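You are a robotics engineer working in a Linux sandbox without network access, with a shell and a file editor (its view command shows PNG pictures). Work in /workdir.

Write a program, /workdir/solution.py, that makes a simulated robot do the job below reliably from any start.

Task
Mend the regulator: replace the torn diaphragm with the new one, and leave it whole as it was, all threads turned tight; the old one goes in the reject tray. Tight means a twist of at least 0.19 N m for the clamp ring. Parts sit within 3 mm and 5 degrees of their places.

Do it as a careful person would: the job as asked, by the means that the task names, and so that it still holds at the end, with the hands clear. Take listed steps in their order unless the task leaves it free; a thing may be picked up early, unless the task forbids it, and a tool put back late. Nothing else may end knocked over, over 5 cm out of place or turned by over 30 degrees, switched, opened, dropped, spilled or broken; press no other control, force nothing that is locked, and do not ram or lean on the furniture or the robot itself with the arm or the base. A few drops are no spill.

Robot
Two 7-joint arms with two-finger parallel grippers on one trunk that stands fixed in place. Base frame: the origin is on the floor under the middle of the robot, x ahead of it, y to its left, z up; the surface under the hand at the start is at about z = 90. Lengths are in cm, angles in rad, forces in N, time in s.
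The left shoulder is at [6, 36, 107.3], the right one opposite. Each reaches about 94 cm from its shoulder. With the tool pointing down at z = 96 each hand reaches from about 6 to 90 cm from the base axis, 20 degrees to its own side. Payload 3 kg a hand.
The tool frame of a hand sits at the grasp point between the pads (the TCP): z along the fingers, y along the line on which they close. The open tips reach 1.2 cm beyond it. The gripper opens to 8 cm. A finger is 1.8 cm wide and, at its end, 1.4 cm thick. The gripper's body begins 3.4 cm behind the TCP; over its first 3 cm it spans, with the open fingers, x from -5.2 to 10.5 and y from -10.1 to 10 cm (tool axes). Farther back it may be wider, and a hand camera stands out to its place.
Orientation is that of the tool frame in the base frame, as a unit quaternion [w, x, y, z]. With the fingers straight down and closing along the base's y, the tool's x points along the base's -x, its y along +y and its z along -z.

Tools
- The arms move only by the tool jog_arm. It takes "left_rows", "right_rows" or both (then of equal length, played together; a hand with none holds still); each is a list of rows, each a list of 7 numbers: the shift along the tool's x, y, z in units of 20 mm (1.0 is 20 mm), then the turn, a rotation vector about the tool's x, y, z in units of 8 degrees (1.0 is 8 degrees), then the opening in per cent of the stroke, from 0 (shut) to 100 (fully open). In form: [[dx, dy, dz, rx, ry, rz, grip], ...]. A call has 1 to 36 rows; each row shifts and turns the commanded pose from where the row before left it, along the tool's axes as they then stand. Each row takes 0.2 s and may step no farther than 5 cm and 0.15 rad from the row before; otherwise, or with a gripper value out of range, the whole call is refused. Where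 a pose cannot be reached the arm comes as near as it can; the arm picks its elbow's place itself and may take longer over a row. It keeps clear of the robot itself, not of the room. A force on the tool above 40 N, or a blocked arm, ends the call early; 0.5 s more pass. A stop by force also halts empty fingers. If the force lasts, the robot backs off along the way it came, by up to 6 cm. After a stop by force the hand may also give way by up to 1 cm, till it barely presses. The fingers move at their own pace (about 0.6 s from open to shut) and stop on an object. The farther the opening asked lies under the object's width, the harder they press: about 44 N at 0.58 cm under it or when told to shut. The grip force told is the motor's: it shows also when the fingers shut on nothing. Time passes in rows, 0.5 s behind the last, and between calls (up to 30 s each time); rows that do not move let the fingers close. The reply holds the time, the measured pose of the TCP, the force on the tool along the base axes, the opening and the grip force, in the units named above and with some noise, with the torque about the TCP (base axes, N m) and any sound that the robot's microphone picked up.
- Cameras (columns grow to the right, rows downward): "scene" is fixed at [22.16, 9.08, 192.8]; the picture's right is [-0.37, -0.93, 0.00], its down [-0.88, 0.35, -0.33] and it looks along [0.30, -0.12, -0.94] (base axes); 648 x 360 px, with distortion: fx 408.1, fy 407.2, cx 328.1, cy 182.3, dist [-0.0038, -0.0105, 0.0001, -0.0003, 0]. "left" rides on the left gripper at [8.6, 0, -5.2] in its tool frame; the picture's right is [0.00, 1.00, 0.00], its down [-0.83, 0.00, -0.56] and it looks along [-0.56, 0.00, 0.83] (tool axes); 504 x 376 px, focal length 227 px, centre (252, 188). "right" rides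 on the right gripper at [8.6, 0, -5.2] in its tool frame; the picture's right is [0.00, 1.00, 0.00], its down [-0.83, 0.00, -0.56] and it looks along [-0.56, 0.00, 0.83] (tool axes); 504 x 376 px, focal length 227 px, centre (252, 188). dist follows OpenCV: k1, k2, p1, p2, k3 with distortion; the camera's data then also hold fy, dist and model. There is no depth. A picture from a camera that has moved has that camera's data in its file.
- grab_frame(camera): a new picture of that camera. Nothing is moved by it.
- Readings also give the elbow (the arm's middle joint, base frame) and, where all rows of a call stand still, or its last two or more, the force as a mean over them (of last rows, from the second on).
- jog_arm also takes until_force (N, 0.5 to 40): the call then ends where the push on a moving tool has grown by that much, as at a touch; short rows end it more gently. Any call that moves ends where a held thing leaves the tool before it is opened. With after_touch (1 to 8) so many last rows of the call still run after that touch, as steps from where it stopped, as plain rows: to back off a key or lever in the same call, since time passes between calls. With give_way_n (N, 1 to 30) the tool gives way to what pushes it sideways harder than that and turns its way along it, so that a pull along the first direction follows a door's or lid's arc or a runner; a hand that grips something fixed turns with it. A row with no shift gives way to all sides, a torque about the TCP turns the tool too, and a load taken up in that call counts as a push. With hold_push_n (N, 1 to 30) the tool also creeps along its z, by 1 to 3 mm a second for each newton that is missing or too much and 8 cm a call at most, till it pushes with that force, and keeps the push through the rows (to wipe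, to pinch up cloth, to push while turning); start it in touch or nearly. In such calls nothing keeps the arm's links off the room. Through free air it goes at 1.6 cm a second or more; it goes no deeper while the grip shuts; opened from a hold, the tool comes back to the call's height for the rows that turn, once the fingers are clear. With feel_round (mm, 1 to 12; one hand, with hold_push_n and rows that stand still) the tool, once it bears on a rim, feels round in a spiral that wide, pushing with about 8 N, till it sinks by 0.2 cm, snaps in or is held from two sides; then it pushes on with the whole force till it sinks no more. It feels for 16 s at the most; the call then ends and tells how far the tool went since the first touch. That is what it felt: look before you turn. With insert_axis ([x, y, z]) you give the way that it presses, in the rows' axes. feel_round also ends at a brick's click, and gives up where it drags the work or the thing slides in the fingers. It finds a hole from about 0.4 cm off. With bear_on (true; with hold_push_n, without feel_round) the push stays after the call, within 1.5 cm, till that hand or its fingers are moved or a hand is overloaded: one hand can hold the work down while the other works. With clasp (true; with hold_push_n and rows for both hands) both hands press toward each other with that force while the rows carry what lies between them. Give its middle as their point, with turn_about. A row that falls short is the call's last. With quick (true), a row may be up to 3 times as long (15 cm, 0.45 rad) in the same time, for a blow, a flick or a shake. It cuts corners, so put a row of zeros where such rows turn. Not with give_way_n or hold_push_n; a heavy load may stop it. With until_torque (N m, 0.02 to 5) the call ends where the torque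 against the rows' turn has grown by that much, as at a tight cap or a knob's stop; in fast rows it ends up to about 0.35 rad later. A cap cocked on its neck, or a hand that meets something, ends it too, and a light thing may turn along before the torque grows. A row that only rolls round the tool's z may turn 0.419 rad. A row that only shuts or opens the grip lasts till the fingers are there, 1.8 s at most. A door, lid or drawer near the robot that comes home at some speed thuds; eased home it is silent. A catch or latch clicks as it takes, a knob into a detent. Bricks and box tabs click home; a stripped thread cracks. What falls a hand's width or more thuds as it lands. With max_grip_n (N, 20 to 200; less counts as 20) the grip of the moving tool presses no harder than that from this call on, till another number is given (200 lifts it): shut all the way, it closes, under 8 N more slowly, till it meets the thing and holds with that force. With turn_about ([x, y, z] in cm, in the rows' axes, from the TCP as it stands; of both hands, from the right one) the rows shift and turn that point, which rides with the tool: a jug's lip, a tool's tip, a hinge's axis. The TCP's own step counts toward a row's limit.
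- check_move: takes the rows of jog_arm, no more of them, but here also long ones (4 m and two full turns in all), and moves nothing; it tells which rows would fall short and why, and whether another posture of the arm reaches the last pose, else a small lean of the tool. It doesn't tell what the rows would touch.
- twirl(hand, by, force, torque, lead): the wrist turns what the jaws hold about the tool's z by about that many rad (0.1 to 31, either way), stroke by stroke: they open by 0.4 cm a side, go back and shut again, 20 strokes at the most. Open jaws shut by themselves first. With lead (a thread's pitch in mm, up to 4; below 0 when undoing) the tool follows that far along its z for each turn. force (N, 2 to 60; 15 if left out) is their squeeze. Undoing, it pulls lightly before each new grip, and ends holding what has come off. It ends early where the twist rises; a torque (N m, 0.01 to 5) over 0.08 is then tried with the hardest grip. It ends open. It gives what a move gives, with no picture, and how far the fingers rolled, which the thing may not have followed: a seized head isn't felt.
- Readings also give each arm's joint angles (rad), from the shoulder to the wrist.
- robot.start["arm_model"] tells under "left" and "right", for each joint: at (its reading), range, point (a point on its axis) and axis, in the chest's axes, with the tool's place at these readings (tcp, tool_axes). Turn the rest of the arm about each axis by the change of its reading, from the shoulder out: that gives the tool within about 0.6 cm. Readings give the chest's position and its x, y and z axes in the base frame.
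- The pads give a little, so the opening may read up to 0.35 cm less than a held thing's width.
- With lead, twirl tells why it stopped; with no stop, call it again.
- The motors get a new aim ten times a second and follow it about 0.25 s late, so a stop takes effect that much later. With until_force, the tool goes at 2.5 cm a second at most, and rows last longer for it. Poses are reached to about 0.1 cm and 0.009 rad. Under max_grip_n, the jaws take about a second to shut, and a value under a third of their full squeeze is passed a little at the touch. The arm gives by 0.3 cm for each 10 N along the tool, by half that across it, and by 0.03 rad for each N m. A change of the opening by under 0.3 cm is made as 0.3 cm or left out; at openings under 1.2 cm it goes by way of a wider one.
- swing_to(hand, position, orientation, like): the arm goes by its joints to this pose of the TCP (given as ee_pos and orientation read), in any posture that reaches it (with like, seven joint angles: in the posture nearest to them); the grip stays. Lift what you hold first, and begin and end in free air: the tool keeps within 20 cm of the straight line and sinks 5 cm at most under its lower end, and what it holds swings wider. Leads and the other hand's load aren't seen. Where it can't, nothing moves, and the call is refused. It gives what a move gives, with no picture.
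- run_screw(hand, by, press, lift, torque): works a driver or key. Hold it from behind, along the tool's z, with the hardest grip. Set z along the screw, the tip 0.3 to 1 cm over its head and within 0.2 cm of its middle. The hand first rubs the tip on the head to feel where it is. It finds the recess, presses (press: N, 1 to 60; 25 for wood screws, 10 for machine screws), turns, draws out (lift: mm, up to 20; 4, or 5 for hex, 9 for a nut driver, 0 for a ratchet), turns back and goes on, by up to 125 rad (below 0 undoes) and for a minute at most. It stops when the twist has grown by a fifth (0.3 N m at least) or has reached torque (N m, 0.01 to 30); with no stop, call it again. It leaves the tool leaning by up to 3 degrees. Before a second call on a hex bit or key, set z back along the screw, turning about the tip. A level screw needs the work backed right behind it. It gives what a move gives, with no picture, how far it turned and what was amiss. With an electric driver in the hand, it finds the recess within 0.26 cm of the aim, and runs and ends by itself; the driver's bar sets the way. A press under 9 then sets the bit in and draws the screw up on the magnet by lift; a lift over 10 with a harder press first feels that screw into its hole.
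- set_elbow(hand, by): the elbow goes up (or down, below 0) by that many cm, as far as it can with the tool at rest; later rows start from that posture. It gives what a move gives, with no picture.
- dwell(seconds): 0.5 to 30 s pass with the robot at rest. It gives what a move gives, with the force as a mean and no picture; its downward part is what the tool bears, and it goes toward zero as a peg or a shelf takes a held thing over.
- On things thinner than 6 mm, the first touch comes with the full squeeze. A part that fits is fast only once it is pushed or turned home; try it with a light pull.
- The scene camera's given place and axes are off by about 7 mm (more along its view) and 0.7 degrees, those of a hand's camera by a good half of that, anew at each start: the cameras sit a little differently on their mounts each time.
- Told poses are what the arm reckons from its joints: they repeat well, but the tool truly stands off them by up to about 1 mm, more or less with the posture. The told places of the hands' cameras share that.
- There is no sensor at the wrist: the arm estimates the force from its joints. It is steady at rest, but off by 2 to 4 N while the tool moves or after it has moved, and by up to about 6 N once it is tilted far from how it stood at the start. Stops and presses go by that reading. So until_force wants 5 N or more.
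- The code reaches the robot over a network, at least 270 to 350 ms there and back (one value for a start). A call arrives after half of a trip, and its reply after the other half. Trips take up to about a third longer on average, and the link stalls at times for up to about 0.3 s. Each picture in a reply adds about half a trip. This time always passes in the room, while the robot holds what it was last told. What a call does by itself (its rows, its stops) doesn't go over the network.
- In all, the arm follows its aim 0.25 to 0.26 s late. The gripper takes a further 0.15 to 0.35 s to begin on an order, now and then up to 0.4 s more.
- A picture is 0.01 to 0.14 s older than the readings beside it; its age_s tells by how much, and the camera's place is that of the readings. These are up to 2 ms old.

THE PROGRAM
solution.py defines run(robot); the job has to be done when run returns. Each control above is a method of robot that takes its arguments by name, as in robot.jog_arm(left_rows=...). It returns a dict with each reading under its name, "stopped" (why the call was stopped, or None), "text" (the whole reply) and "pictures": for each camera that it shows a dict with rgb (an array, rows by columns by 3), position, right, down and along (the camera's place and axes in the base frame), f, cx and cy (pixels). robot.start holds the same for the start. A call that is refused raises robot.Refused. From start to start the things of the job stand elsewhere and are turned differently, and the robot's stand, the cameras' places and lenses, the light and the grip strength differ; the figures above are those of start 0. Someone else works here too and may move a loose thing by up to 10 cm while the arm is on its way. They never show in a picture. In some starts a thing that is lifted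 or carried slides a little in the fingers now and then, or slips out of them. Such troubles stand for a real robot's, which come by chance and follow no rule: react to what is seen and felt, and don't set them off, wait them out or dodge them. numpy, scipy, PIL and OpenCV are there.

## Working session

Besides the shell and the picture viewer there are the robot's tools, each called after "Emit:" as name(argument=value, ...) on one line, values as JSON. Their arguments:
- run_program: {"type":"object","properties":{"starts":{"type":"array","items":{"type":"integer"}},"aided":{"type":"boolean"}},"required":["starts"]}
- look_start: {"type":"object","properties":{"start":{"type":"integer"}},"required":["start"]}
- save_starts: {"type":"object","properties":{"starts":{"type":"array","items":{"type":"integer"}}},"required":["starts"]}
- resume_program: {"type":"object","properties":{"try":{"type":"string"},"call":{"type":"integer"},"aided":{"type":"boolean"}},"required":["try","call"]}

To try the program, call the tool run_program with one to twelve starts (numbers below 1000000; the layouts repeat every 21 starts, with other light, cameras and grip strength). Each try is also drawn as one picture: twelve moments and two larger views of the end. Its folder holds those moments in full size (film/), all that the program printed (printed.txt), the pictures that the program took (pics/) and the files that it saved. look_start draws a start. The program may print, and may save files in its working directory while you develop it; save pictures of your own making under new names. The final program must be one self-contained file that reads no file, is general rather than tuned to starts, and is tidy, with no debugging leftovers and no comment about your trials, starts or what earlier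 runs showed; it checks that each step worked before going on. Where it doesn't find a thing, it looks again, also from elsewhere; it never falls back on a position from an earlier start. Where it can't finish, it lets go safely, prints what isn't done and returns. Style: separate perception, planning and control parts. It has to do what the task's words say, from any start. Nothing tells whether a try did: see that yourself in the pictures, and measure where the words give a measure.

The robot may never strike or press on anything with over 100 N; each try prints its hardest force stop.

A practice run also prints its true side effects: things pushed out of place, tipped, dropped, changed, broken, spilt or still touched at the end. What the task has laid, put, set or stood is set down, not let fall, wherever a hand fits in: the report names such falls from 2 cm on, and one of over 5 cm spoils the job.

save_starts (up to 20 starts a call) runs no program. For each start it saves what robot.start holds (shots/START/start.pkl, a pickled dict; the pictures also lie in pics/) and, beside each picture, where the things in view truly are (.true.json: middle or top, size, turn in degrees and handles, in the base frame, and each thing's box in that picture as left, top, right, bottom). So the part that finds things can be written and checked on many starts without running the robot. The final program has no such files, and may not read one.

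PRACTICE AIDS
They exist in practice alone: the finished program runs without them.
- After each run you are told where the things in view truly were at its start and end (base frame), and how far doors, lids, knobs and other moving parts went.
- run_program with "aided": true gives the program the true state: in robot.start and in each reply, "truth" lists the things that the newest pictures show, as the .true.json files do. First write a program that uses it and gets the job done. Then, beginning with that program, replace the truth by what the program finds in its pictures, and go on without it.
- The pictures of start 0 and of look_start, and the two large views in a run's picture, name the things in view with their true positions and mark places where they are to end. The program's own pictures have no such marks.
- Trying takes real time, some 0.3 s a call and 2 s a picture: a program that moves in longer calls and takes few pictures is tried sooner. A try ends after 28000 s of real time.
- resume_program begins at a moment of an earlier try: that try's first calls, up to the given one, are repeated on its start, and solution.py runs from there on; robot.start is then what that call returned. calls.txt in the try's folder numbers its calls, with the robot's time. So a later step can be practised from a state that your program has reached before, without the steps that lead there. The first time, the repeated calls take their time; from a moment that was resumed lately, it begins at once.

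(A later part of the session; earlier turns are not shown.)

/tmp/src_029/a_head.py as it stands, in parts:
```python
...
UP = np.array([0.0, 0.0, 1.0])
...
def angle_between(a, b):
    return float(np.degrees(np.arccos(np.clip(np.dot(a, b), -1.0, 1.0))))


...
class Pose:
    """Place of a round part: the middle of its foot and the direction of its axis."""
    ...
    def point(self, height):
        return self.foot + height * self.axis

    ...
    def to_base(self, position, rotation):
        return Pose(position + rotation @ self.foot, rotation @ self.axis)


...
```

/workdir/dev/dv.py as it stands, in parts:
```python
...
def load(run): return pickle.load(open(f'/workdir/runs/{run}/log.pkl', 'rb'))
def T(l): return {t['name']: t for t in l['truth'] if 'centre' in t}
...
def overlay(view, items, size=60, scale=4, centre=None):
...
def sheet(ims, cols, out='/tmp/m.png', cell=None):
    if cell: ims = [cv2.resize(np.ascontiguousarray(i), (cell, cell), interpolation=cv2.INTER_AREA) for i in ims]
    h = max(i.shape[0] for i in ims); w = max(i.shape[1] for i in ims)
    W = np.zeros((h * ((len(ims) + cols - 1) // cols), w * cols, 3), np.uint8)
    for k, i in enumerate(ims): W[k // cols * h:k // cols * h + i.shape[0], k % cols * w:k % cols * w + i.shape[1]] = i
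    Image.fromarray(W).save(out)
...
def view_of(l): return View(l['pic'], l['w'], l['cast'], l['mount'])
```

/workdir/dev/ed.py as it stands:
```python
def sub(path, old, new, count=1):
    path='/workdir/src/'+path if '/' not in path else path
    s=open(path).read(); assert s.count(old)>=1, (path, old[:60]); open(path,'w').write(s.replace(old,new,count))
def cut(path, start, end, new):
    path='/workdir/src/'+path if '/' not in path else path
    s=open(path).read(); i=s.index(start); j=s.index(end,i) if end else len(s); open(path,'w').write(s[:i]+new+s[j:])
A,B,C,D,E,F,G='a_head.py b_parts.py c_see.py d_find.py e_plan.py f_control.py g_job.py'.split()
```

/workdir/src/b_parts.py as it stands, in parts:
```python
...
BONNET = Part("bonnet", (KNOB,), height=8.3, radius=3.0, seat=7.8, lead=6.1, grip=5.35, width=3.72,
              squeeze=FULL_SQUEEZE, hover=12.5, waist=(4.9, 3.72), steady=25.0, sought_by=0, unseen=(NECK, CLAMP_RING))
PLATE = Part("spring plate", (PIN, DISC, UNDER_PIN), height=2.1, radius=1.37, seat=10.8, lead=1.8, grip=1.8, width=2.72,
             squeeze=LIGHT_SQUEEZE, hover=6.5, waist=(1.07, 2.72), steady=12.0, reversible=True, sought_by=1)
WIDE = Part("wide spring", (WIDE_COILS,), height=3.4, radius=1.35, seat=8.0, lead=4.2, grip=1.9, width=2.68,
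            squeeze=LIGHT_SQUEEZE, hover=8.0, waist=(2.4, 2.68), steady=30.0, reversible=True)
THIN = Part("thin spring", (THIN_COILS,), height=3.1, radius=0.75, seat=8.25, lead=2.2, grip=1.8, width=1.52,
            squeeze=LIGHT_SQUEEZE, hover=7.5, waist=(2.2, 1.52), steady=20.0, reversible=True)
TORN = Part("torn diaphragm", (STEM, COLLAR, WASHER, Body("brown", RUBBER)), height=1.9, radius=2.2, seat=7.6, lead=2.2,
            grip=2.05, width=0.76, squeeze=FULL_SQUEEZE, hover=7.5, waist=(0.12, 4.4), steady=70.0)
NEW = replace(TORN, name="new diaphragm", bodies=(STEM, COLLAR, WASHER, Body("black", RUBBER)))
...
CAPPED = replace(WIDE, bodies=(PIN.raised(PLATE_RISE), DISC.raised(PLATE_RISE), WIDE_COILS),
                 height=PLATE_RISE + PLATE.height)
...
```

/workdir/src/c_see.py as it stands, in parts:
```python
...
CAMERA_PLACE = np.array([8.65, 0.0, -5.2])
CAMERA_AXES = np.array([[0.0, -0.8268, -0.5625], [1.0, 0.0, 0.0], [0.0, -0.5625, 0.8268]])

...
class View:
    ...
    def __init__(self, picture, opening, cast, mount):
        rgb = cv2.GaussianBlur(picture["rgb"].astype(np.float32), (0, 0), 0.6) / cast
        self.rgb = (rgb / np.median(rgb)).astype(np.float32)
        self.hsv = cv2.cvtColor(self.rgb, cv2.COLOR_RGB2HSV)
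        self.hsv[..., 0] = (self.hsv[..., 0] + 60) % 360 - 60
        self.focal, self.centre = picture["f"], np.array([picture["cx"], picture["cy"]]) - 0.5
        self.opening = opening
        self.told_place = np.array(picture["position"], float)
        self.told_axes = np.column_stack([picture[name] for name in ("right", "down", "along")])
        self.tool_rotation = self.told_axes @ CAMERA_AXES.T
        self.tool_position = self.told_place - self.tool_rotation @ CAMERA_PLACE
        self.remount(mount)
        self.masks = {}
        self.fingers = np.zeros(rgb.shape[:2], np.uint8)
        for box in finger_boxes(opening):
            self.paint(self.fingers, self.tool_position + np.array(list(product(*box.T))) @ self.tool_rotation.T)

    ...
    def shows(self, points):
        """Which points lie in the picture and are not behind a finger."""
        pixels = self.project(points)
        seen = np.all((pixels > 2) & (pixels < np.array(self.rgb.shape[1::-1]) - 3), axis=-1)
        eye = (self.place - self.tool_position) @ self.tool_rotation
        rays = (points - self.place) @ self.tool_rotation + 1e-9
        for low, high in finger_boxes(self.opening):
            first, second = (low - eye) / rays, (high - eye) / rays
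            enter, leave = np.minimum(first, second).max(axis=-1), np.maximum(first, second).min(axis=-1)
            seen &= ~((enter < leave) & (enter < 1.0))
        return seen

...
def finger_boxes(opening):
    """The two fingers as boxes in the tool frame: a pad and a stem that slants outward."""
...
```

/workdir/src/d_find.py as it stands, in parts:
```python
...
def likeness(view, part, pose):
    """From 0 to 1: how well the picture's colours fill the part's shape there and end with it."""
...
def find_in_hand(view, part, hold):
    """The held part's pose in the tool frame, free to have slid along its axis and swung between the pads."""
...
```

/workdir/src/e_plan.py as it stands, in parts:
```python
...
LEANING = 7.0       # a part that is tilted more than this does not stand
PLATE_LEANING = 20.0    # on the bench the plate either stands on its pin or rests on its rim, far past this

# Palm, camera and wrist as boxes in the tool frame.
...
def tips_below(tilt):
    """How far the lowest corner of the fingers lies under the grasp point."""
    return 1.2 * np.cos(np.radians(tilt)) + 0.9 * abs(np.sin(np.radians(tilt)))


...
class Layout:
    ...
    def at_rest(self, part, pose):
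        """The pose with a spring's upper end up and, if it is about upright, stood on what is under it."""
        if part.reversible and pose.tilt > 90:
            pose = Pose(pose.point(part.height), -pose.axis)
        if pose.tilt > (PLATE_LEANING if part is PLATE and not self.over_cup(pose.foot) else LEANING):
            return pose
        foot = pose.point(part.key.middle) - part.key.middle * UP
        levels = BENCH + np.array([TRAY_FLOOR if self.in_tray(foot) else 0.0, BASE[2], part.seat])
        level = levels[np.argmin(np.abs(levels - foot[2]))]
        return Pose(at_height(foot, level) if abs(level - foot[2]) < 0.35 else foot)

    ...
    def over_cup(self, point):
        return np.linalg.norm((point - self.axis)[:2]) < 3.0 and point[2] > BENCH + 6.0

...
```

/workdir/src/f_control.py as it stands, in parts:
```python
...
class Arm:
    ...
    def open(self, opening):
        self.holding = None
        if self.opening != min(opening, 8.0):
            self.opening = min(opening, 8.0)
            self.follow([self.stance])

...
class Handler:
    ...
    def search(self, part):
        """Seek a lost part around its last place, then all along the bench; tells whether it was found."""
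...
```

Emit:
run_program(starts=[63,64,65,66,67,68,69,70,71,72,73,74], aided=true)

```text
start 63: the program ran to its end; ended at 901 s after 464 calls; force stops 0; side effects: none; picture: runs/031_start63/film.png
truly, at the start (base frame, cm): new diaphragm middle [50.9, -16.9, 90.9], turned 58.0 degrees; regulator bonnet middle [60.0, -3.0, 102.0], turned -90.0 degrees; clamp ring middle [60.0, -3.0, 98.4], turned -90.0 degrees; reject tray top [53.0, 22.0, 90.4], turned -90.0 degrees; reject tray middle [53.0, 22.0, 91.5], turned -90.0 degrees; cylinder piston middle [71.0, 34.0, 91.5], turned -90.0 degrees; height gauge slider middle [95.1, 30.0, 112.7], slid to 0.0 (shut 0.0, open 12.9); brass test block middle [70.0, 45.0, 91.8], turned -110.0 degrees
truly, at the end (base frame, cm): regulator bonnet middle [60.0, -3.0, 102.0], turned -90.0 degrees; clamp ring middle [60.0, -3.0, 98.4], turned 15.0 degrees; torn diaphragm middle [53.0, 21.9, 91.3], turned -150.0 degrees; reject tray top [53.0, 22.0, 90.4], turned -90.0 degrees; reject tray middle [53.0, 22.0, 91.5], turned -90.0 degrees; brass test block middle [70.0, 45.0, 91.8], turned -110.0 degrees; cylinder piston middle [71.0, 34.0, 91.5], turned -90.0 degrees
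truly, parts that move: height gauge slider slides from 0 (shut) to 129 (open) mm: 0 at the start, 0 to 0 on the way, 0 at the end; first cupboard right door turns from 0 (shut) to 100 (open) degrees: 0 at the start, 0 to 0 on the way, 0 at the end; first cupboard left door turns from 0 (shut) to 100 (open) degrees: 0 at the start, 0 to 0 on the way, 0 at the end
The regulator is mended.

start 64: the program ran to its end; ended at 984 s after 499 calls; force stops 0; side effects: none; picture: runs/031_start64/film.png
truly, at the start (base frame, cm): new diaphragm middle [50.6, -19.1, 90.9], turned -43.0 degrees; regulator bonnet middle [60.0, -3.0, 102.0], turned -90.0 degrees; clamp ring middle [60.0, -3.0, 98.4], turned -90.0 degrees; reject tray top [53.0, 22.0, 90.4], turned -90.0 degrees; reject tray middle [53.0, 22.0, 91.5], turned -90.0 degrees; height gauge slider middle [95.1, 30.0, 112.7], slid to 0.0 (shut 0.0, open 12.9); cylinder piston middle [71.0, 34.0, 91.5], turned -90.0 degrees; brass test block middle [70.0, 45.0, 91.8], turned -110.0 degrees; leaflet middle [78.6, -14.7, 103.3], turned -103.0 degrees
truly, at the end (base frame, cm): regulator bonnet middle [60.0, -3.0, 102.0], turned -91.0 degrees; clamp ring middle [60.0, -3.0, 98.4], turned 27.0 degrees; torn diaphragm middle [53.0, 21.9, 91.3], turned -99.0 degrees; reject tray top [53.0, 22.0, 90.4], turned -90.0 degrees; reject tray middle [53.0, 22.0, 91.5], turned -90.0 degrees; brass test block middle [70.0, 45.0, 91.8], turned -110.0 degrees; cylinder piston middle [71.0, 34.0, 91.5], turned -90.0 degrees
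truly, parts that move: height gauge slider slides from 0 (shut) to 129 (open) mm: 0 at the start, 0 to 0 on the way, 0 at the end; first cupboard right door turns from 0 (shut) to 100 (open) degrees: 0 at the start, 0 to 0 on the way, 0 at the end; first cupboard left door turns from 0 (shut) to 100 (open) degrees: 0 at the start, 0 to 0 on the way, 0 at the end
Trying again: the new diaphragm has shifted in the jaws.
The regulator is mended.

start 65: the program ran to its end; ended at 1166 s after 590 calls; force stops 0; side effects: none; picture: runs/031_start65/film.png
truly, at the start (base frame, cm): new diaphragm middle [64.4, -12.2, 90.9], turned 167.0 degrees; regulator bonnet middle [60.0, 2.0, 102.0], turned -90.0 degrees; clamp ring middle [60.0, 2.0, 98.4], turned -90.0 degrees; reject tray top [53.0, 27.0, 90.4], turned -90.0 degrees; reject tray middle [53.0, 27.0, 91.5], turned -90.0 degrees
truly, at the end (base frame, cm): regulator bonnet middle [60.0, 2.0, 102.0], turned -7.0 degrees; clamp ring middle [60.0, 2.0, 98.4], turned 38.0 degrees; torn diaphragm middle [52.9, 26.9, 91.3], turned -107.0 degrees; reject tray top [53.0, 27.0, 90.4], turned -90.0 degrees; reject tray middle [53.0, 27.0, 91.5], turned -90.0 degrees; cylinder piston middle [71.0, 39.0, 91.5], turned -90.0 degrees; brass test block middle [70.0, 50.0, 91.8], turned -110.0 degrees
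truly, parts that move: first cupboard right door turns from 0 (shut) to 100 (open) degrees: 0 at the start, 0 to 0 on the way, 0 at the end; height gauge slider slides from 0 (shut) to 129 (open) mm: 0 at the start, 0 to 0 on the way, 0 at the end; first cupboard left door turns from 0 (shut) to 100 (open) degrees: 0 at the start, 0 to 0 on the way, 0 at the end
Trying again: the thin spring does not go down into its place.
Trying again: the part slipped out of the jaws.
The regulator is mended.

start 66: the program ran to its end; ended at 952 s after 480 calls; force stops 0; side effects: none; picture: runs/031_start66/film.png
truly, at the start (base frame, cm): new diaphragm middle [67.2, -16.5, 90.9], turned -177.0 degrees; regulator bonnet middle [70.0, -3.0, 102.0], turned -90.0 degrees; clamp ring middle [70.0, -3.0, 98.4], turned -90.0 degrees; reject tray top [63.0, 22.0, 90.4], turned -90.0 degrees; reject tray middle [63.0, 22.0, 91.5], turned -90.0 degrees; cylinder piston middle [81.0, 34.0, 91.5], turned -90.0 degrees; brass test block middle [80.0, 45.0, 91.8], turned -110.0 degrees; leaflet middle [87.5, -21.1, 103.3], turned -89.0 degrees
truly, at the end (base frame, cm): regulator bonnet middle [70.1, -3.0, 102.0], turned -91.0 degrees; clamp ring middle [70.0, -3.0, 98.4], turned -56.0 degrees; torn diaphragm middle [62.9, 21.9, 91.3], turned -128.0 degrees; reject tray top [63.0, 22.0, 90.4], turned -90.0 degrees; reject tray middle [63.0, 22.0, 91.5], turned -90.0 degrees
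truly, parts that move: first cupboard right door turns from 0 (shut) to 100 (open) degrees: 0 at the start, 0 to 0 on the way, 0 at the end; first cupboard left door turns from 0 (shut) to 100 (open) degrees: 0 at the start, 0 to 0 on the way, 0 at the end; height gauge slider slides from 0 (shut) to 129 (open) mm: 0 at the start, 0 to 0 on the way, 0 at the end
The regulator is mended.

start 67: the program ran to its end; ended at 993 s after 497 calls; force stops 0; side effects: none; picture: runs/031_start67/film.png
truly, at the start (base frame, cm): new diaphragm middle [55.7, -22.3, 90.9], turned -110.0 degrees; regulator bonnet middle [70.0, -3.0, 102.0], turned -90.0 degrees; clamp ring middle [70.0, -3.0, 98.4], turned -90.0 degrees; reject tray top [63.0, 22.0, 90.4], turned -90.0 degrees; leaflet middle [87.1, -27.9, 103.3], turned -92.0 degrees; reject tray middle [63.0, 22.0, 91.5], turned -90.0 degrees
truly, at the end (base frame, cm): regulator bonnet middle [70.0, -3.0, 102.0], turned -90.0 degrees; clamp ring middle [70.0, -3.0, 98.4], turned 18.0 degrees; torn diaphragm middle [63.1, 21.9, 91.3], turned -137.0 degrees; reject tray top [63.0, 22.0, 90.4], turned -90.0 degrees; reject tray middle [63.0, 22.0, 91.5], turned -90.0 degrees
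truly, parts that move: nitrogen bottle valve wheel turns from 0 (shut) to 180 (open) degrees: 0 at the start, 0 to 0 on the way, 0 at the end; first cupboard right door turns from 0 (shut) to 100 (open) degrees: 0 at the start, 0 to 0 on the way, 0 at the end; first cupboard left door turns from 0 (shut) to 100 (open) degrees: 0 at the start, 0 to 0 on the way, 0 at the end
Trying again: the thin spring has shifted in the jaws.
The regulator is mended.

start 68: the program ran to its end; ended at 977 s after 498 calls; force stops 0; side effects: none; picture: runs/031_start68/film.png
truly, at the start (base frame, cm): new diaphragm middle [66.0, -26.4, 90.9], turned -61.0 degrees; regulator bonnet middle [70.0, -8.0, 102.0], turned -90.0 degrees; clamp ring middle [70.0, -8.0, 98.4], turned -90.0 degrees; reject tray top [63.0, 17.0, 90.4], turned -90.0 degrees; reject tray middle [63.0, 17.0, 91.5], turned -90.0 degrees
truly, at the end (base frame, cm): regulator bonnet middle [70.0, -8.1, 102.0], turned -92.0 degrees; clamp ring middle [70.0, -8.0, 98.4], turned -29.0 degrees; torn diaphragm middle [63.0, 17.0, 91.3], turned -130.0 degrees; reject tray top [63.0, 17.0, 90.4], turned -90.0 degrees
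truly, parts that move: first cupboard right door turns from 0 (shut) to 100 (open) degrees: 0 at the start, 0 to 0 on the way, 0 at the end; first cupboard left door turns from 0 (shut) to 100 (open) degrees: 0 at the start, 0 to 0 on the way, 0 at the end; height gauge slider slides from 0 (shut) to 129 (open) mm: 0 at the start, 0 to 0 on the way, 0 at the end
The regulator is mended.

start 69: the program ran to its end; ended at 1272 s after 628 calls; force stops 0; side effects: none; picture: runs/031_start69/film.png
truly, at the start (base frame, cm): new diaphragm middle [52.5, -30.9, 90.9], turned 93.0 degrees; regulator bonnet middle [60.0, -3.0, 102.0], turned -90.0 degrees; clamp ring middle [60.0, -3.0, 98.4], turned -90.0 degrees; reject tray top [53.0, 22.0, 90.4], turned -90.0 degrees; reject tray middle [53.0, 22.0, 91.5], turned -90.0 degrees
truly, at the end (base frame, cm): regulator bonnet middle [60.0, -3.0, 102.0], turned 171.0 degrees; clamp ring middle [60.0, -3.0, 98.4], turned -78.0 degrees; torn diaphragm middle [52.9, 21.9, 91.3], turned 21.0 degrees; reject tray top [53.0, 22.0, 90.4], turned -90.0 degrees; reject tray middle [53.0, 22.0, 91.5], turned -90.0 degrees; brass test block middle [70.0, 45.0, 91.8], turned -110.0 degrees; cylinder piston middle [71.0, 34.0, 91.5], turned -90.0 degrees
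truly, parts that move: first cupboard right door turns from 0 (shut) to 100 (open) degrees: 0 at the start, 0 to 0 on the way, 0 at the end; first cupboard left door turns from 0 (shut) to 100 (open) degrees: 0 at the start, 0 to 0 on the way, 0 at the end; height gauge slider slides from 0 (shut) to 129 (open) mm: 0 at the start, 0 to 0 on the way, 0 at the end
Trying again: the part slipped out of the jaws.
Trying again: the thin spring has shifted in the jaws.
Trying again: the new diaphragm has shifted in the jaws.
Trying again: the part slipped out of the jaws.
The regulator is mended.

start 70: the program ran to its end; ended at 2478 s after 1261 calls; force stops 0; side effects: none; picture: runs/031_start70/film.png
truly, at the start (base frame, cm): new diaphragm middle [61.7, -10.0, 90.9], turned 24.0 degrees; regulator bonnet middle [65.0, 2.0, 102.0], turned -90.0 degrees; clamp ring middle [65.0, 2.0, 98.4], turned -90.0 degrees; reject tray top [58.0, 27.0, 90.4], turned -90.0 degrees; reject tray middle [58.0, 27.0, 91.5], turned -90.0 degrees; leaflet middle [84.7, -27.1, 103.3], turned -85.0 degrees
truly, at the end (base frame, cm): new diaphragm middle [65.0, 2.0, 98.5], turned -17.0 degrees; thin spring middle [65.0, 2.0, 99.8], turned -89.0 degrees; wide spring middle [65.0, 1.9, 99.7], turned -90.0 degrees; spring plate middle [65.0, 1.9, 101.8], turned -90.0 degrees; regulator bonnet middle [57.5, -29.1, 94.1], turned -92.0 degrees; clamp ring middle [57.6, -29.1, 90.7], turned 17.0 degrees; torn diaphragm middle [56.0, -16.0, 90.9], turned 172.0 degrees; reject tray middle [58.0, 27.0, 91.5], turned -90.0 degrees
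truly, parts that move: nitrogen bottle valve wheel turns from 0 (shut) to 180 (open) degrees: 0 at the start, 0 to 0 on the way, 0 at the end; first cupboard right door turns from 0 (shut) to 100 (open) degrees: 0 at the start, 0 to 0 on the way, 0 at the end
Trying again: the bonnet has shifted in the jaws.
Trying again: the bonnet has shifted in the jaws.
Trying again: the bonnet has shifted in the jaws.
Trying again: the bonnet has shifted in the jaws.
Trying again: the bonnet has shifted in the jaws.
Stopped: the bonnet would not go where it belongs. Not done: fitting the new diaphragm and the other parts; tightening the clamp ring; putting the torn diaphragm in the reject tray.

start 71: the program ran to its end; ended at 936 s after 460 calls; force stops 0; side effects: none; picture: runs/031_start71/film.png
truly, at the start (base frame, cm): new diaphragm middle [64.7, -21.0, 90.9], turned 91.0 degrees; regulator bonnet middle [70.0, -3.0, 102.0], turned -90.0 degrees; clamp ring middle [70.0, -3.0, 98.4], turned -90.0 degrees; reject tray top [63.0, 22.0, 90.4], turned -90.0 degrees; reject tray middle [63.0, 22.0, 91.5], turned -90.0 degrees
truly, at the end (base frame, cm): regulator bonnet middle [70.1, -3.0, 102.0], turned -93.0 degrees; clamp ring middle [70.0, -3.0, 98.4], turned -73.0 degrees; torn diaphragm middle [62.9, 21.9, 91.3], turned -150.0 degrees; reject tray top [63.0, 22.0, 90.4], turned -90.0 degrees; reject tray middle [63.0, 22.0, 91.5], turned -90.0 degrees
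truly, parts that move: nitrogen bottle valve wheel turns from 0 (shut) to 180 (open) degrees: 0 at the start, 0 to 0 on the way, 0 at the end; first cupboard right door turns from 0 (shut) to 100 (open) degrees: 0 at the start, 0 to 0 on the way, 0 at the end; first cupboard left door turns from 0 (shut) to 100 (open) degrees: 0 at the start, 0 to 0 on the way, 0 at the end; height gauge slider slides from 0 (shut) to 129 (open) mm: 0 at the start, 0 to 0 on the way, 0 at the end
The regulator is mended.

start 72: the program ran to its end; ended at 969 s after 459 calls; force stops 0; side effects: none; picture: runs/031_start72/film.png
truly, at the start (base frame, cm): new diaphragm middle [74.9, -19.1, 90.9], turned 42.0 degrees; regulator bonnet middle [70.0, -3.0, 102.0], turned -90.0 degrees; clamp ring middle [70.0, -3.0, 98.4], turned -90.0 degrees; reject tray top [63.0, 22.0, 90.4], turned -90.0 degrees; reject tray middle [63.0, 22.0, 91.5], turned -90.0 degrees; cylinder piston middle [81.0, 34.0, 91.5], turned -90.0 degrees
truly, at the end (base frame, cm): regulator bonnet middle [70.0, -3.0, 102.0], turned -89.0 degrees; clamp ring middle [70.0, -3.0, 98.4], turned -47.0 degrees; torn diaphragm middle [62.9, 21.8, 91.3], turned -150.0 degrees; reject tray top [63.0, 22.0, 90.4], turned -90.0 degrees; reject tray middle [63.0, 22.0, 91.5], turned -90.0 degrees
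truly, parts that move: nitrogen bottle valve wheel turns from 0 (shut) to 180 (open) degrees: 0 at the start, 0 to 0 on the way, 0 at the end; first cupboard right door turns from 0 (shut) to 100 (open) degrees: 0 at the start, 0 to 0 on the way, 0 at the end; first cupboard left door turns from 0 (shut) to 100 (open) degrees: 0 at the start, 0 to 0 on the way, 0 at the end; height gauge slider slides from 0 (shut) to 129 (open) mm: 0 at the start, 0 to 0 on the way, 0 at the end
The regulator is mended.

start 73: the program ran to its end; ended at 1281 s after 645 calls; force stops 0; side effects: none; picture: runs/031_start73/film.png
truly, at the start (base frame, cm): new diaphragm middle [56.9, -18.8, 90.9], turned -120.0 degrees; regulator bonnet middle [60.0, -3.0, 102.0], turned -90.0 degrees; clamp ring middle [60.0, -3.0, 98.4], turned -90.0 degrees; reject tray top [53.0, 22.0, 90.4], turned -90.0 degrees; reject tray middle [53.0, 22.0, 91.5], turned -90.0 degrees; cylinder piston middle [71.0, 34.0, 91.5], turned -90.0 degrees; leaflet middle [82.2, -23.3, 103.3], turned -92.0 degrees; height gauge slider middle [95.1, 30.0, 112.7], slid to 0.0 (shut 0.0, open 12.9); brass test block middle [70.0, 45.0, 91.8], turned -110.0 degrees
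truly, at the end (base frame, cm): new diaphragm middle [56.9, -18.8, 90.9], turned -120.0 degrees; thin spring middle [60.0, -3.0, 99.8], turned -90.0 degrees; wide spring middle [60.0, -3.0, 99.7], turned -90.0 degrees; spring plate middle [60.0, -3.0, 101.8], turned -90.0 degrees; regulator bonnet middle [53.9, -30.6, 94.1], turned 59.0 degrees; clamp ring middle [54.0, -30.6, 90.7], turned 101.0 degrees; torn diaphragm middle [60.0, -3.0, 98.5], turned -90.0 degrees; reject tray middle [53.0, 22.0, 91.5], turned -90.0 degrees; brass test block middle [70.0, 45.0, 91.8], turned -110.0 degrees; cylinder piston middle [71.0, 34.0, 91.5], turned -90.0 degrees
truly, parts that move: height gauge slider slides from 0 (shut) to 129 (open) mm: 0 at the start, 0 to 0 on the way, 0 at the end; nitrogen bottle valve wheel turns from 0 (shut) to 180 (open) degrees: 0 at the start, 0 to 0 on the way, 0 at the end
Trying again: the bonnet has shifted in the jaws.
Stopped: the bonnet would not go where it belongs. Not done: taking the regulator apart; fitting the new diaphragm and the other parts; tightening the clamp ring; putting the torn diaphragm in the reject tray.

start 74: the program ran to its end; ended at 944 s after 477 calls; force stops 0; side effects: none; picture: runs/031_start74/film.png
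truly, at the start (base frame, cm): new diaphragm middle [49.3, -30.9, 90.9], turned -24.0 degrees; regulator bonnet middle [60.0, -13.0, 102.0], turned -90.0 degrees; clamp ring middle [60.0, -13.0, 98.4], turned -90.0 degrees; reject tray top [53.0, 12.0, 90.4], turned -90.0 degrees; reject tray middle [53.0, 12.0, 91.5], turned -90.0 degrees; cylinder piston middle [71.0, 24.0, 91.5], turned -90.0 degrees; height gauge slider middle [95.1, 20.0, 112.7], slid to 0.0 (shut 0.0, open 12.9); leaflet middle [82.5, -24.2, 103.3], turned -106.0 degrees; brass test block middle [70.0, 35.0, 91.8], turned -110.0 degrees
truly, at the end (base frame, cm): regulator bonnet middle [60.0, -13.1, 102.0], turned -90.0 degrees; clamp ring middle [60.0, -13.0, 98.4], turned -3.0 degrees; torn diaphragm middle [53.0, 11.9, 91.3], turned -160.0 degrees; reject tray top [53.0, 12.0, 90.4], turned -90.0 degrees; brass test block middle [70.0, 35.0, 91.8], turned -110.0 degrees; aluminium test block middle [71.0, 43.0, 92.0], turned -78.0 degrees
truly, parts that move: height gauge slider slides from 0 (shut) to 129 (open) mm: 0 at the start, 0 to 0 on the way, 0 at the end; first cupboard right door turns from 0 (shut) to 100 (open) degrees: 0 at the start, 0 to 0 on the way, 0 at the end; first cupboard left door turns from 0 (shut) to 100 (open) degrees: 0 at the start, 0 to 0 on the way, 0 at the end
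The regulator is mended.
```

```bash
cd /workdir; sed "s/  */ /g" runs/031_start73/trace.txt | sed -n '/bring right bonnet/,$p' | grep -v "route ->\|look [0-9]\|can_reach -> True\|search -> True\|observe -> True" | sed 's/ spring//g; s/ diaphragm//g; s/\[ /[/g; s/ \]/]/g' | cut -c1-150 | head -42
```

```text
 359.1 bring right bonnet 
 359.1 plan_carry -> Carry(r6.8 t0 0->0 [59.04 -38.92 90.])
 361.3 observe bonnet 0 0
 365.8 note bonnet P([60.06 -2.9 97.8] t0 b0) False
 365.8 take bonnet P([60.06 -2.9 97.8] t0 b0) S([60.06 -2.9 103.15] az0 t0) [3.72 3.72] [S([60.06 -2.9 109.25] az0 t0)]
 373.9 shut 3.69
 377.6 put [59.04 -38.92 90.] 0 0
 384.4 find_in_hand -> Sight(bonnet P([0.03 0.03 5.76] t179 b-171) L0.76 true [58.9, -39.0] z92.5 t1)
 384.4 !! put Setback the bonnet has shifted in the jaws
 384.4 recover 
 386.5 lay_down 0
 394.2 note bonnet P([52. -30.9 89.97] t1 b9) True
 397.4 search bonnet
 412.0 find_lying -> Sight(bonnet P([51.14 -29.9 90.16] t11 b-48) L0.76 true [52.1, -31.1] z90.0 t0)
 427.1 find_lying -> Sight(bonnet P([51.07 -29.82 90.14] t12 b-48) L0.78 true [52.1, -31.1] z90.0 t0)
 427.1 note bonnet P([51.07 -29.82 90.14] t12 b-48) False
 427.1 plan_carry -> None
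 427.1 rescue bonnet
 427.1 plan_rescues Resc(r0.5 S([51.73 -30.57 95.38] az-48 t5) w3.7 put18)
 434.4 take bonnet P([51.07 -29.82 90.14] t12 b-48) S([51.73 -30.57 95.38] az-48 t5) [3.72 3.72] [S([51.73 -30.57 96.18] az-48 t5) S([51.44 -30.24 100
 441.0 shut 3.72
 444.4 lay_down 18
 452.9 STOP stopped in row 17 (right hand): the force on the tool changed by as much as was asked; the commanded [52.08, -30.85, 95.6] [0.5, -0.8, 2.0
 452.9 note bonnet P([52.38 -30.79 90.28] t1 b-163) True
 456.2 search bonnet
 470.8 find_lying -> Sight(bonnet P([52.92 -29.69 90.19] t12 b-31) L0.77 true [54.2, -30.6] z90.0 t0)
 486.0 find_lying -> Sight(bonnet P([53.07 -29.17 90.23] t14 b-48) L0.77 true [54.2, -30.6] z90.0 t0)
 486.0 note bonnet P([53.07 -29.17 90.23] t14 b-48) False
 486.0 plan_carry -> None
 486.0 rescue bonnet
 486.0 plan_rescues Resc(r0.5 S([53.82 -30.02 95.43] az-48 t5) w3.7 put18)
 493.0 take bonnet P([53.07 -29.17 90.23] t14 b-48) S([53.82 -30.02 95.43] az-48 t5) [3.72 3.72] [S([53.82 -30.02 96.23] az-48 t5) S([53.53 -29.69 100
 499.1 shut 3.69
 502.6 lay_down 18
 511.1 STOP stopped in row 17 (right hand): the force on the tool changed by as much as was asked; the commanded [52.08, -30.93, 95.68] [-0.1, -0.8, 2
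 511.1 note bonnet P([52.16 -30.93 90.32] t0 b33) True
 514.4 search bonnet
 528.9 find_lying -> Sight(bonnet P([53.07 -29.84 90.13] t12 b-32) L0.78 true [54.3, -30.7] z90.0 t0)
 543.9 find_lying -> Sight(bonnet P([53.38 -29.64 90.11] t11 b-45) L0.78 true [54.3, -30.7] z90.0 t0)
 543.9 note bonnet P([53.38 -29.64 90.11] t11 b-45) False
 543.9 plan_carry -> None
 543.9 rescue bonnet
```

```bash
cd /workdir; sed "s/  */ /g" runs/031_start70/trace.txt | grep "bonnet" | grep -v "route ->\|look [0-9]\|can_reach -> True\|search \|observe \|bring" | sed 's/ spring//g; s/ diaphragm//g; s/\[ /[/g; s/ \]/]/g' | cut -c1-140 | head -50
```

```text
 365.6 note bonnet P([65.03 1.95 97.8] t0 b0) False
 365.6 take bonnet P([65.03 1.95 97.8] t0 b0) S([65.03 1.95 103.15] az10 t0) [3.72 3.72] [S([65.03 1.95 109.25] az10 t0)]
 384.3 find_in_hand -> Sight(bonnet P([-0.05 -0.01 5.9] t180 b0) L0.76 true [63.9, -34.1] z92.6 t0)
 384.3 !! put Setback the bonnet has shifted in the jaws
 394.3 note bonnet P([57.11 -24.03 89.87] t0 b-170) True
 411.0 find_lying -> Sight(bonnet P([56.06 -22.97 90.11] t11 b-41) L0.80 true [57.1, -23.9] z90.0 t0)
 426.0 find_lying -> Sight(bonnet P([56.27 -23.09 90.02] t9 b-43) L0.79 true [57.1, -23.9] z90.0 t0)
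 426.0 note bonnet P([56.27 -23.09 90.02] t9 b-43) False
 426.0 rescue bonnet
 433.3 take bonnet P([56.27 -23.09 90.02] t9 b-43) S([56.89 -23.67 95.3] az-43 t-5) [3.72 3.72] [S([56.89 -23.67 96.1] az-43 t-5) S([57.21 -
 451.5 note bonnet P([57.04 -24.01 90.2] t1 b-11) True
 468.9 find_lying -> Sight(bonnet P([56.95 -22.88 90.1] t12 b-38) L0.80 true [58.1, -23.8] z90.0 t0)
 483.9 find_lying -> Sight(bonnet P([57.41 -23.1 90.] t8 b-43) L0.78 true [58.1, -23.8] z90.0 t0)
 483.9 note bonnet P([57.41 -23.1 90.] t8 b-43) False
 483.9 rescue bonnet
 491.2 take bonnet P([57.41 -23.1 90.] t8 b-43) S([57.95 -23.61 95.3] az-43 t-5) [3.72 3.72] [S([57.95 -23.61 96.1] az-43 t-5) S([58.26 -23.
 509.0 note bonnet P([57.1 -24.03 90.17] t1 b-154) True
 526.4 find_lying -> Sight(bonnet P([57.04 -23.09 90.06] t11 b-33) L0.81 true [58.2, -23.8] z90.0 t0)
 541.2 find_lying -> Sight(bonnet P([57.1 -22.86 90.11] t11 b-43) L0.78 true [58.2, -23.8] z90.0 t0)
 541.2 note bonnet P([57.1 -22.86 90.11] t11 b-43) False
 541.2 rescue bonnet
 548.4 take bonnet P([57.1 -22.86 90.11] t11 b-43) S([57.79 -23.5 95.36] az-43 t5) [3.72 3.72] [S([57.79 -23.5 96.16] az-43 t5) S([57.47 -23
 566.5 note bonnet P([57.07 -24.05 90.27] t0 b-29) True
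 583.8 find_lying -> Sight(bonnet P([57.1 -22.88 90.16] t13 b-36) L0.79 true [58.4, -23.8] z90.0 t0)
 598.8 find_lying -> Sight(bonnet P([57.39 -22.95 90.13] t11 b-41) L0.79 true [58.4, -23.8] z90.0 t0)
 598.8 note bonnet P([57.39 -22.95 90.13] t11 b-41) False
 598.8 rescue bonnet
 606.0 take bonnet P([57.39 -22.95 90.13] t11 b-41) S([58.05 -23.53 95.39] az-41 t5) [3.72 3.72] [S([58.05 -23.53 96.19] az-41 t5) S([57.73 
 624.0 note bonnet P([57.25 -23.95 90.32] t1 b-142) True
 641.6 find_lying -> Sight(bonnet P([57.19 -22.94 90.19] t12 b-40) L0.80 true [58.4, -23.9] z90.0 t0)
 656.4 find_lying -> Sight(bonnet P([57.71 -23.13 90.04] t8 b-48) L0.78 true [58.4, -23.9] z90.0 t0)
 656.4 note bonnet P([57.71 -23.13 90.04] t8 b-48) False
 656.4 rescue bonnet
 664.0 take bonnet P([57.71 -23.13 90.04] t8 b-48) S([58.22 -23.69 95.34] az-48 t-5) [3.72 3.72] [S([58.22 -23.69 96.14] az-48 t-5) S([58.51
 682.9 note bonnet P([57.19 -24.01 90.19] t1 b-177) True
 700.2 find_lying -> Sight(bonnet P([57.01 -22.81 90.16] t13 b-37) L0.81 true [58.3, -23.8] z90.0 t0)
 714.9 find_lying -> Sight(bonnet P([57.55 -23.09 90.05] t8 b-42) L0.78 true [58.3, -23.8] z90.0 t0)
 714.9 note bonnet P([57.55 -23.09 90.05] t8 b-42) False
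 714.9 rescue bonnet
 722.4 take bonnet P([57.55 -23.09 90.05] t8 b-42) S([58.1 -23.59 95.34] az-42 t-5) [3.72 3.72] [S([58.1 -23.59 96.14] az-42 t-5) S([58.43 -
 740.4 note bonnet P([57.13 -23.98 90.22] t1 b-176) True
 757.9 find_lying -> Sight(bonnet P([57.43 -23.54 90.01] t7 b-19) L0.81 true [58.3, -23.8] z90.0 t0)
 772.7 find_lying -> Sight(bonnet P([57.27 -22.92 90.12] t11 b-43) L0.78 true [58.3, -23.8] z90.0 t0)
 772.7 note bonnet P([57.27 -22.92 90.12] t11 b-43) False
 772.7 rescue bonnet
 779.8 take bonnet P([57.27 -22.92 90.12] t11 b-43) S([57.92 -23.52 95.38] az-43 t5) [3.72 3.72] [S([57.92 -23.52 96.18] az-43 t5) S([57.6 -
 798.0 note bonnet P([57.22 -24.01 90.28] t0 b-140) True
 815.2 find_lying -> Sight(bonnet P([57.25 -22.92 90.13] t12 b-35) L0.80 true [58.5, -23.8] z90.0 t0)
 830.2 find_lying -> Sight(bonnet P([57.74 -23.01 90.04] t9 b-45) L0.78 true [58.5, -23.8] z90.0 t0)
 830.2 note bonnet P([57.74 -23.01 90.04] t9 b-45) False
```

```bash
cd /workdir; for r in runs/031_* runs/030_* runs/029_*; do echo -n "$(basename $r): "; sed "s/  */ /g" $r/trace.txt | grep "find_in_hand -> Sight(bonnet" | sed 's/.*P(\[ */[/; s/ b-*[0-9]*)//; s/true \[[^]]*\]//; s/)$//' | head -3 | tr '\n' '|'; echo; done
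```

```text
031_start63: [-0.09 0.02 5.38] t179 L0.73  z92.5 t0|[-0.07 0.02 5.43] t180 L0.82  z104.9 t0|
031_start64: [0.02 0.01 5.36] t180 L0.81  z92.5 t0|[0.07 0.03 5.4 ] t179 L0.77  z104.9 t0|
031_start65: [-0.04 -0.02 5.33] t180 L0.93  z92.5 t0|[0.04 0. 5.41] t180 L0.94  z104.9 t0|
031_start66: [-0.11 -0.02 5.34] t179 L0.97  z92.5 t0|[0.16 -0. 5.39] t179 L0.96  z104.9 t0|
031_start67: [0.02 0.01 5.35] t180 L0.95  z92.6 t0|[0.06 -0.02 5.43] t180 L0.92  z104.8 t0|
031_start68: [-0.02 0.03 5.39] t180 L0.96  z92.5 t0|[0.09 -0.03 5.43] t180 L0.95  z104.9 t0|
031_start69: [-0.01 -0.06 5.36] t180 L0.93  z104.9 t0|
031_start70: [-0.05 -0.01 5.9 ] t180 L0.76  z92.6 t0|[0.02 0.07 5.81] t180 L0.69  z104.8 t0|[-0.03 -0.03 5.86] t179 L0.68  z104.9 t0|
031_start71: [-0.07 0.03 5.35] t179 L0.73  z92.5 t0|[0.06 0.04 5.38] t180 L0.74  z104.9 t0|
031_start72: [-0.12 0.02 5.33] t179 L0.95  z92.6 t0|[0.17 0.03 5.46] t179 L0.91  z104.8 t0|
031_start73: [0.03 0.03 5.76] t179 L0.76  z92.5 t1|
031_start74: [-0.19 0.03 5.19] t178 L0.80  z92.5 t0|[-0.17 0.01 5.2 ] t178 L0.79  z104.9 t0|
030_start44: [-0.11 0.02 5.34] t179 L0.79  z92.5 t2|[0.09 0.01 5.39] t180 L0.85  z104.9 t0|
030_start54: 
030_start55: [-0.12 0.08 5.31] t179 L0.96  z92.5 t1|[0.02 0.02 5.39] t180 L0.94  z104.8 t0|
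030_start56: [-0.07 -0.02 5.41] t180 L0.77  z92.6 t0|
030_start57: [-0.09 0.01 5.34] t178 L0.85  z92.5 t0|[0.21 0.04 5.42] t180 L0.83  z104.8 t0|
030_start58: [0.94 -0.08 5.54] t170 L0.85  z92.5 t0|[0.85 -0.03 5.38] t170 L0.87  z104.9 t0|
030_start59: [0.31 0.02 5.39] t176 L0.95  z92.5 t0|
030_start60: [-0.15 0.02 5.81] t179 L0.74  z92.5 t0|
030_start61: [-0.11 0.04 5.34] t179 L0.95  z104.9 t0|
030_start62: [-0.2 0. 5.32] t179 L0.81  z92.5 t0|[0.05 0.07 5.97] t179 L0.71  z104.8 t0|[0.12 0.04 5.73] t179 L0.67  z104.8 t0|
029_start43: [-0.16 0.05 5.34] t179 L0.91  z92.5 t1|[-0. 0.04 5.62] t180 L0.83  z105.0 t0|
029_start44: [-0.06 -0. 5.28] t179 L0.82  z92.5 t0|
029_start45: [0.04 0.03 5.5 ] t180 L0.94  z104.9 t0|
029_start49: [-0.02 -0.02 5.38] t180 L0.96  z92.5 t0|[0.03 -0.03 5.27] t180 L0.96  z104.9 t0|[0.06 -0.01 5.32] t180 L0.95  z104.9 t0|
029_start50: [-0.19 -0.02 5.33] t179 L0.81  z92.5 t0|[-0.02 -0.02 5.41] t179 L0.80  z104.9 t0|
029_start51: [-0.06 -0.01 5.37] t180 L0.96  z92.5 t0|[0.05 0.05 5.48] t180 L0.94  z104.9 t0|
029_start52: [-0.02 0.03 5.42] t180 L0.77  z92.5 t0|[-0.03 -0.02 5.41] t180 L0.79  z104.9 t0|
029_start53: [-0.07 0. 5.42] t180 L0.96  z92.5 t0|[0.08 0.04 5.55] t179 L0.94  z104.9 t0|
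029_start54: [0.04 0.02 5.36] t180 L0.96  z104.9 t0|
029_start55: [-0.05 0.02 5.34] t180 L0.91  z92.5 t0|
```

```bash
cd /workdir/dev; cat > t26.py <<'E'
from dv import *
import re
ims=[]
for run in ('031_start70','031_start73','031_start63','031_start66'):
    L=load(run); last=None; n=0
    for line in open(f'../runs/{run}/trace.txt'):
        m=re.search(r'look (\d+)',line)
        if m: last=int(m[1])
        if 'find_in_hand -> Sight(bonnet' in line and n<1:
            n+=1; v=view_of(L[last]); hold=Pose(np.array([0,0,5.35]),np.array([0,0,-1.]))
            s=find_in_hand(v,BONNET,hold); print(run,s.pose.foot,s.likeness,[round(likeness(v,BONNET,Pose(hold.point(d),hold.axis).to_base(v.tool_position,v.tool_rotation)),2) for d in np.arange(-1,.6,.2)], L[last]['mount'])
            for p in (hold,s.pose):
                ims.append(overlay(v,[(BONNET,p.to_base(v.tool_position,v.tool_rotation))],size=90,scale=1.5 and 2))
sheet(ims,4,cell=270)
E
python t26.py
```

```text
031_start70 [ 0.07 -0.    5.86] 0.7639115595785725 [0.6, 0.69, 0.75, 0.76, 0.74, 0.7, 0.62, 0.56] [ 0.06  0.13 -0.73 -0.83  0.32  0.15]
031_start73 [-0.04 -0.01  5.76] 0.7378252168112075 [0.61, 0.69, 0.76, 0.75, 0.73, 0.7, 0.64, 0.58] [-0.49  0.22 -0.71  0.1  -0.15 -0.21]
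031_start63 [-0.15  0.01  5.38] 0.7340892983699504 [0.67, 0.72, 0.74, 0.73, 0.73, 0.71, 0.65, 0.59] [ 0.16 -0.11 -0.75  0.14 -0.21  0.13]
031_start66 [0.03 0.01 5.35] 0.9687625150180217 [0.59, 0.7, 0.78, 0.84, 0.89, 0.96, 0.91, 0.83] [-0.27  0.37  0.68 -0.44 -0.59  0.27]
```

View /tmp/m.png

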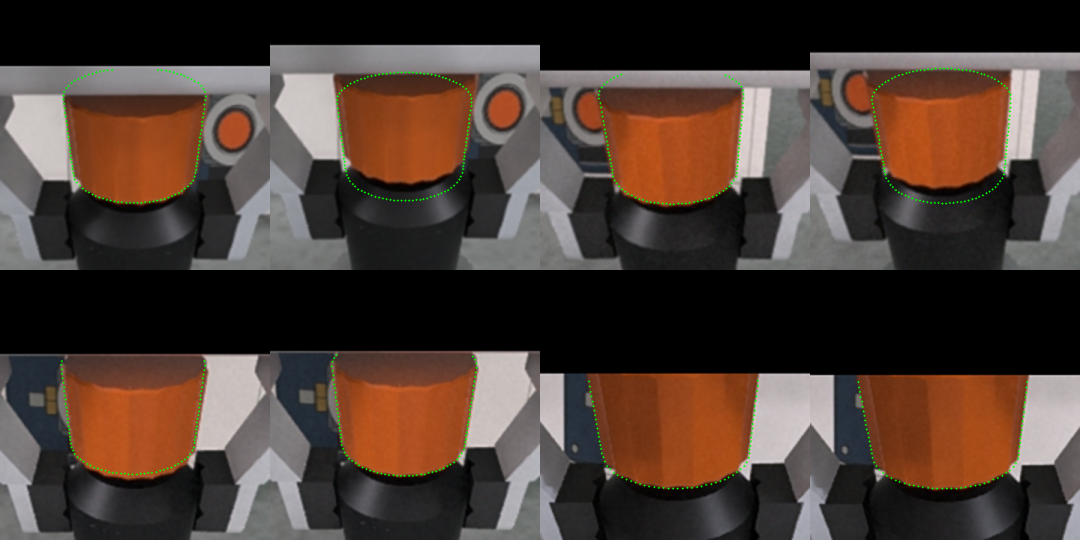

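```bash
cd /workdir/dev; cat > e33.py <<'E'
from ed import *
sub(C, '''CAMERA_AXES = ''', '''PALM_SHADE = np.array([(-1.7, -10.0, -3.4), (1.7, 10.0, -2.8)])     # a box in which colours cannot be told
CAMERA_AXES = ''')
sub(C, '''        self.opening = opening
''', '''        self.blinds = [*finger_boxes(opening), PALM_SHADE]
''')
sub(C, '        for box in finger_boxes(opening):', '        for box in self.blinds:')
sub(C, 'for low, high in finger_boxes(self.opening):', 'for low, high in self.blinds:')
sub(E, '''PLATE_LEANING = 20.0    # on the bench the plate either stands on its pin or rests on its rim, far past this
''', '''TOPPLED = 20.0      # on the open bench, no part rests at a smaller tilt but upright
''')
sub(E, '(PLATE_LEANING if part is PLATE and not self.over_cup(pose.foot) else LEANING)', '(LEANING if self.over_cup(pose.foot) else TOPPLED)')
E
python e33.py; grep -n "\.opening" ../src/c_see.py ../src/d_find.py; cat > t27.py <<'E'
from dv import *
import re, os
PN={'bonnet':(BONNET,'regulator bonnet'),'thin spring':(THIN,'thin spring'),'wide spring+':(CAPPED,'wide spring'),'wide spring':(WIDE,'wide spring'),'torn diaphragm':(TORN,'torn diaphragm'),'new diaphragm':(NEW,'new diaphragm')}
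rows={}
for run in sorted(os.listdir('../runs')):
    if run[:3] not in ('029','030','031'): continue
    L=load(run); last=None; lines=open(f'../runs/{run}/trace.txt').read().split('\n')
    for k,line in enumerate(lines):
        m=re.search(r'look (\d+)',line)
        if m: last=int(m[1])
        m=re.search(r'find_in_hand -> Sight\(([a-z +]+) P',line)
        if m and m[1] in PN:
            part,tn=PN[m[1]]; v=view_of(L[last]); t=T(L[last]).get(tn)
            if not t: continue
            down=v.tool_rotation.T@UP; tilt=angle_between(down,-UP)
            g=part.grip+tips_below(tilt)-tips_below(0)
            hold=Pose(-g*down,down)
            s=find_in_hand(v,part,hold)
            slide=(s.pose.foot-hold.foot)@hold.axis
            true=t['foot_top_z'][0]-(v.tool_position[2]-g)
            rows.setdefault(m[1],[]).append((run[1:3]+'_'+run[9:],slide,true,angle_between(s.pose.axis,hold.axis),min(t['tilt'],180-t['tilt']),s.likeness,'shifted' in lines[k+1]))
for n,r in rows.items():
    e=np.array([x[1]-x[2] for x in r]); print(n,len(r),'err mean %.2f sd %.2f'%(e.mean(),e.std()),'minL %.2f'%min(x[5] for x in r))
    for x in r:
        if abs(x[1])>0.18 or abs(x[2])>0.2 or x[3]>3.5 or x[4]>3 or x[6] or x[5]<0.5: print('   %s slide %.2f true %.2f swing %.1f true %d L%.2f flagged %s'%x)
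E
python t27.py
```

```text
bonnet 57 err mean -0.05 sd 0.05 minL 0.85
   29_43 slide -0.28 true -0.20 swing 0.0 true 0 L0.96 flagged False
   29_53 slide -0.21 true -0.17 swing 0.9 true 0 L0.94 flagged False
   30_60 slide 0.01 true 0.06 swing 0.0 true 0 L0.96 flagged True
   30_62 slide -0.26 true -0.29 swing 0.3 true 0 L0.93 flagged True
   30_62 slide -0.31 true -0.26 swing 0.0 true 0 L0.91 flagged False
   31_70 slide -0.01 true 0.14 swing 0.5 true 0 L0.94 flagged True
   31_70 slide -0.00 true -0.02 swing 0.8 true 0 L0.95 flagged True
   31_70 slide -0.02 true 0.02 swing 0.0 true 0 L0.94 flagged True
   31_70 slide -0.06 true 0.01 swing 0.0 true 0 L0.95 flagged True
   31_70 slide -0.06 true 0.06 swing 0.0 true 0 L0.96 flagged True
   31_73 slide -0.03 true 0.01 swing 0.4 true 1 L0.97 flagged True
   31_74 slide 0.11 true 0.27 swing 0.0 true 0 L0.97 flagged False
   31_74 slide 0.20 true 0.24 swing 0.0 true 0 L0.92 flagged False
thin spring 51 err mean -0.00 sd 0.06 minL 0.74
   31_67 slide -1.55 true -1.55 swing 0.0 true 0 L0.89 flagged True
   31_69 slide -2.32 true -2.45 swing 0.3 true 0 L0.81 flagged True
   31_74 slide 0.17 true 0.21 swing 0.5 true 0 L0.98 flagged False
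   31_74 slide 0.08 true 0.28 swing 0.0 true 0 L0.97 flagged False
torn diaphragm 48 err mean 0.03 sd 0.11 minL 0.60
   29_45 slide -0.43 true -0.01 swing 1.0 true 0 L0.60 flagged False
   29_52 slide -0.29 true -0.39 swing 0.6 true 0 L0.78 flagged True
   30_61 slide 0.21 true 0.02 swing 0.0 true 0 L0.78 flagged False
   31_67 slide -0.39 true -0.10 swing 0.2 true 0 L0.66 flagged False
   31_68 slide -0.25 true 0.08 swing 0.9 true 0 L0.64 flagged False
   31_69 slide 0.29 true 0.06 swing 0.6 true 0 L0.74 flagged False
   31_74 slide 0.17 true 0.22 swing 0.0 true 0 L0.68 flagged False
new diaphragm 29 err mean 0.05 sd 0.07 minL 0.50
   29_52 slide -0.27 true -0.31 swing 0.8 true 0 L0.67 flagged True
   31_64 slide -0.44 true -0.67 swing 0.0 true 0 L0.73 flagged True
   31_69 slide -0.38 true -0.45 swing 0.9 true 0 L0.73 flagged True
   31_74 slide 0.17 true 0.27 swing 0.4 true 0 L0.66 flagged False
wide spring 6 err mean 0.02 sd 0.06 minL 0.66
   29_43 slide -0.27 true -0.35 swing 0.0 true 0 L0.79 flagged False
wide spring+ 47 err mean 0.00 sd 0.05 minL 0.79
   31_69 slide 0.20 true 0.11 swing 1.3 true 0 L0.85 flagged False
   31_74 slide 0.15 true 0.22 swing 0.6 true 0 L0.89 flagged False
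   31_74 slide 0.21 true 0.24 swing 0.0 true 0 L0.88 flagged False
```

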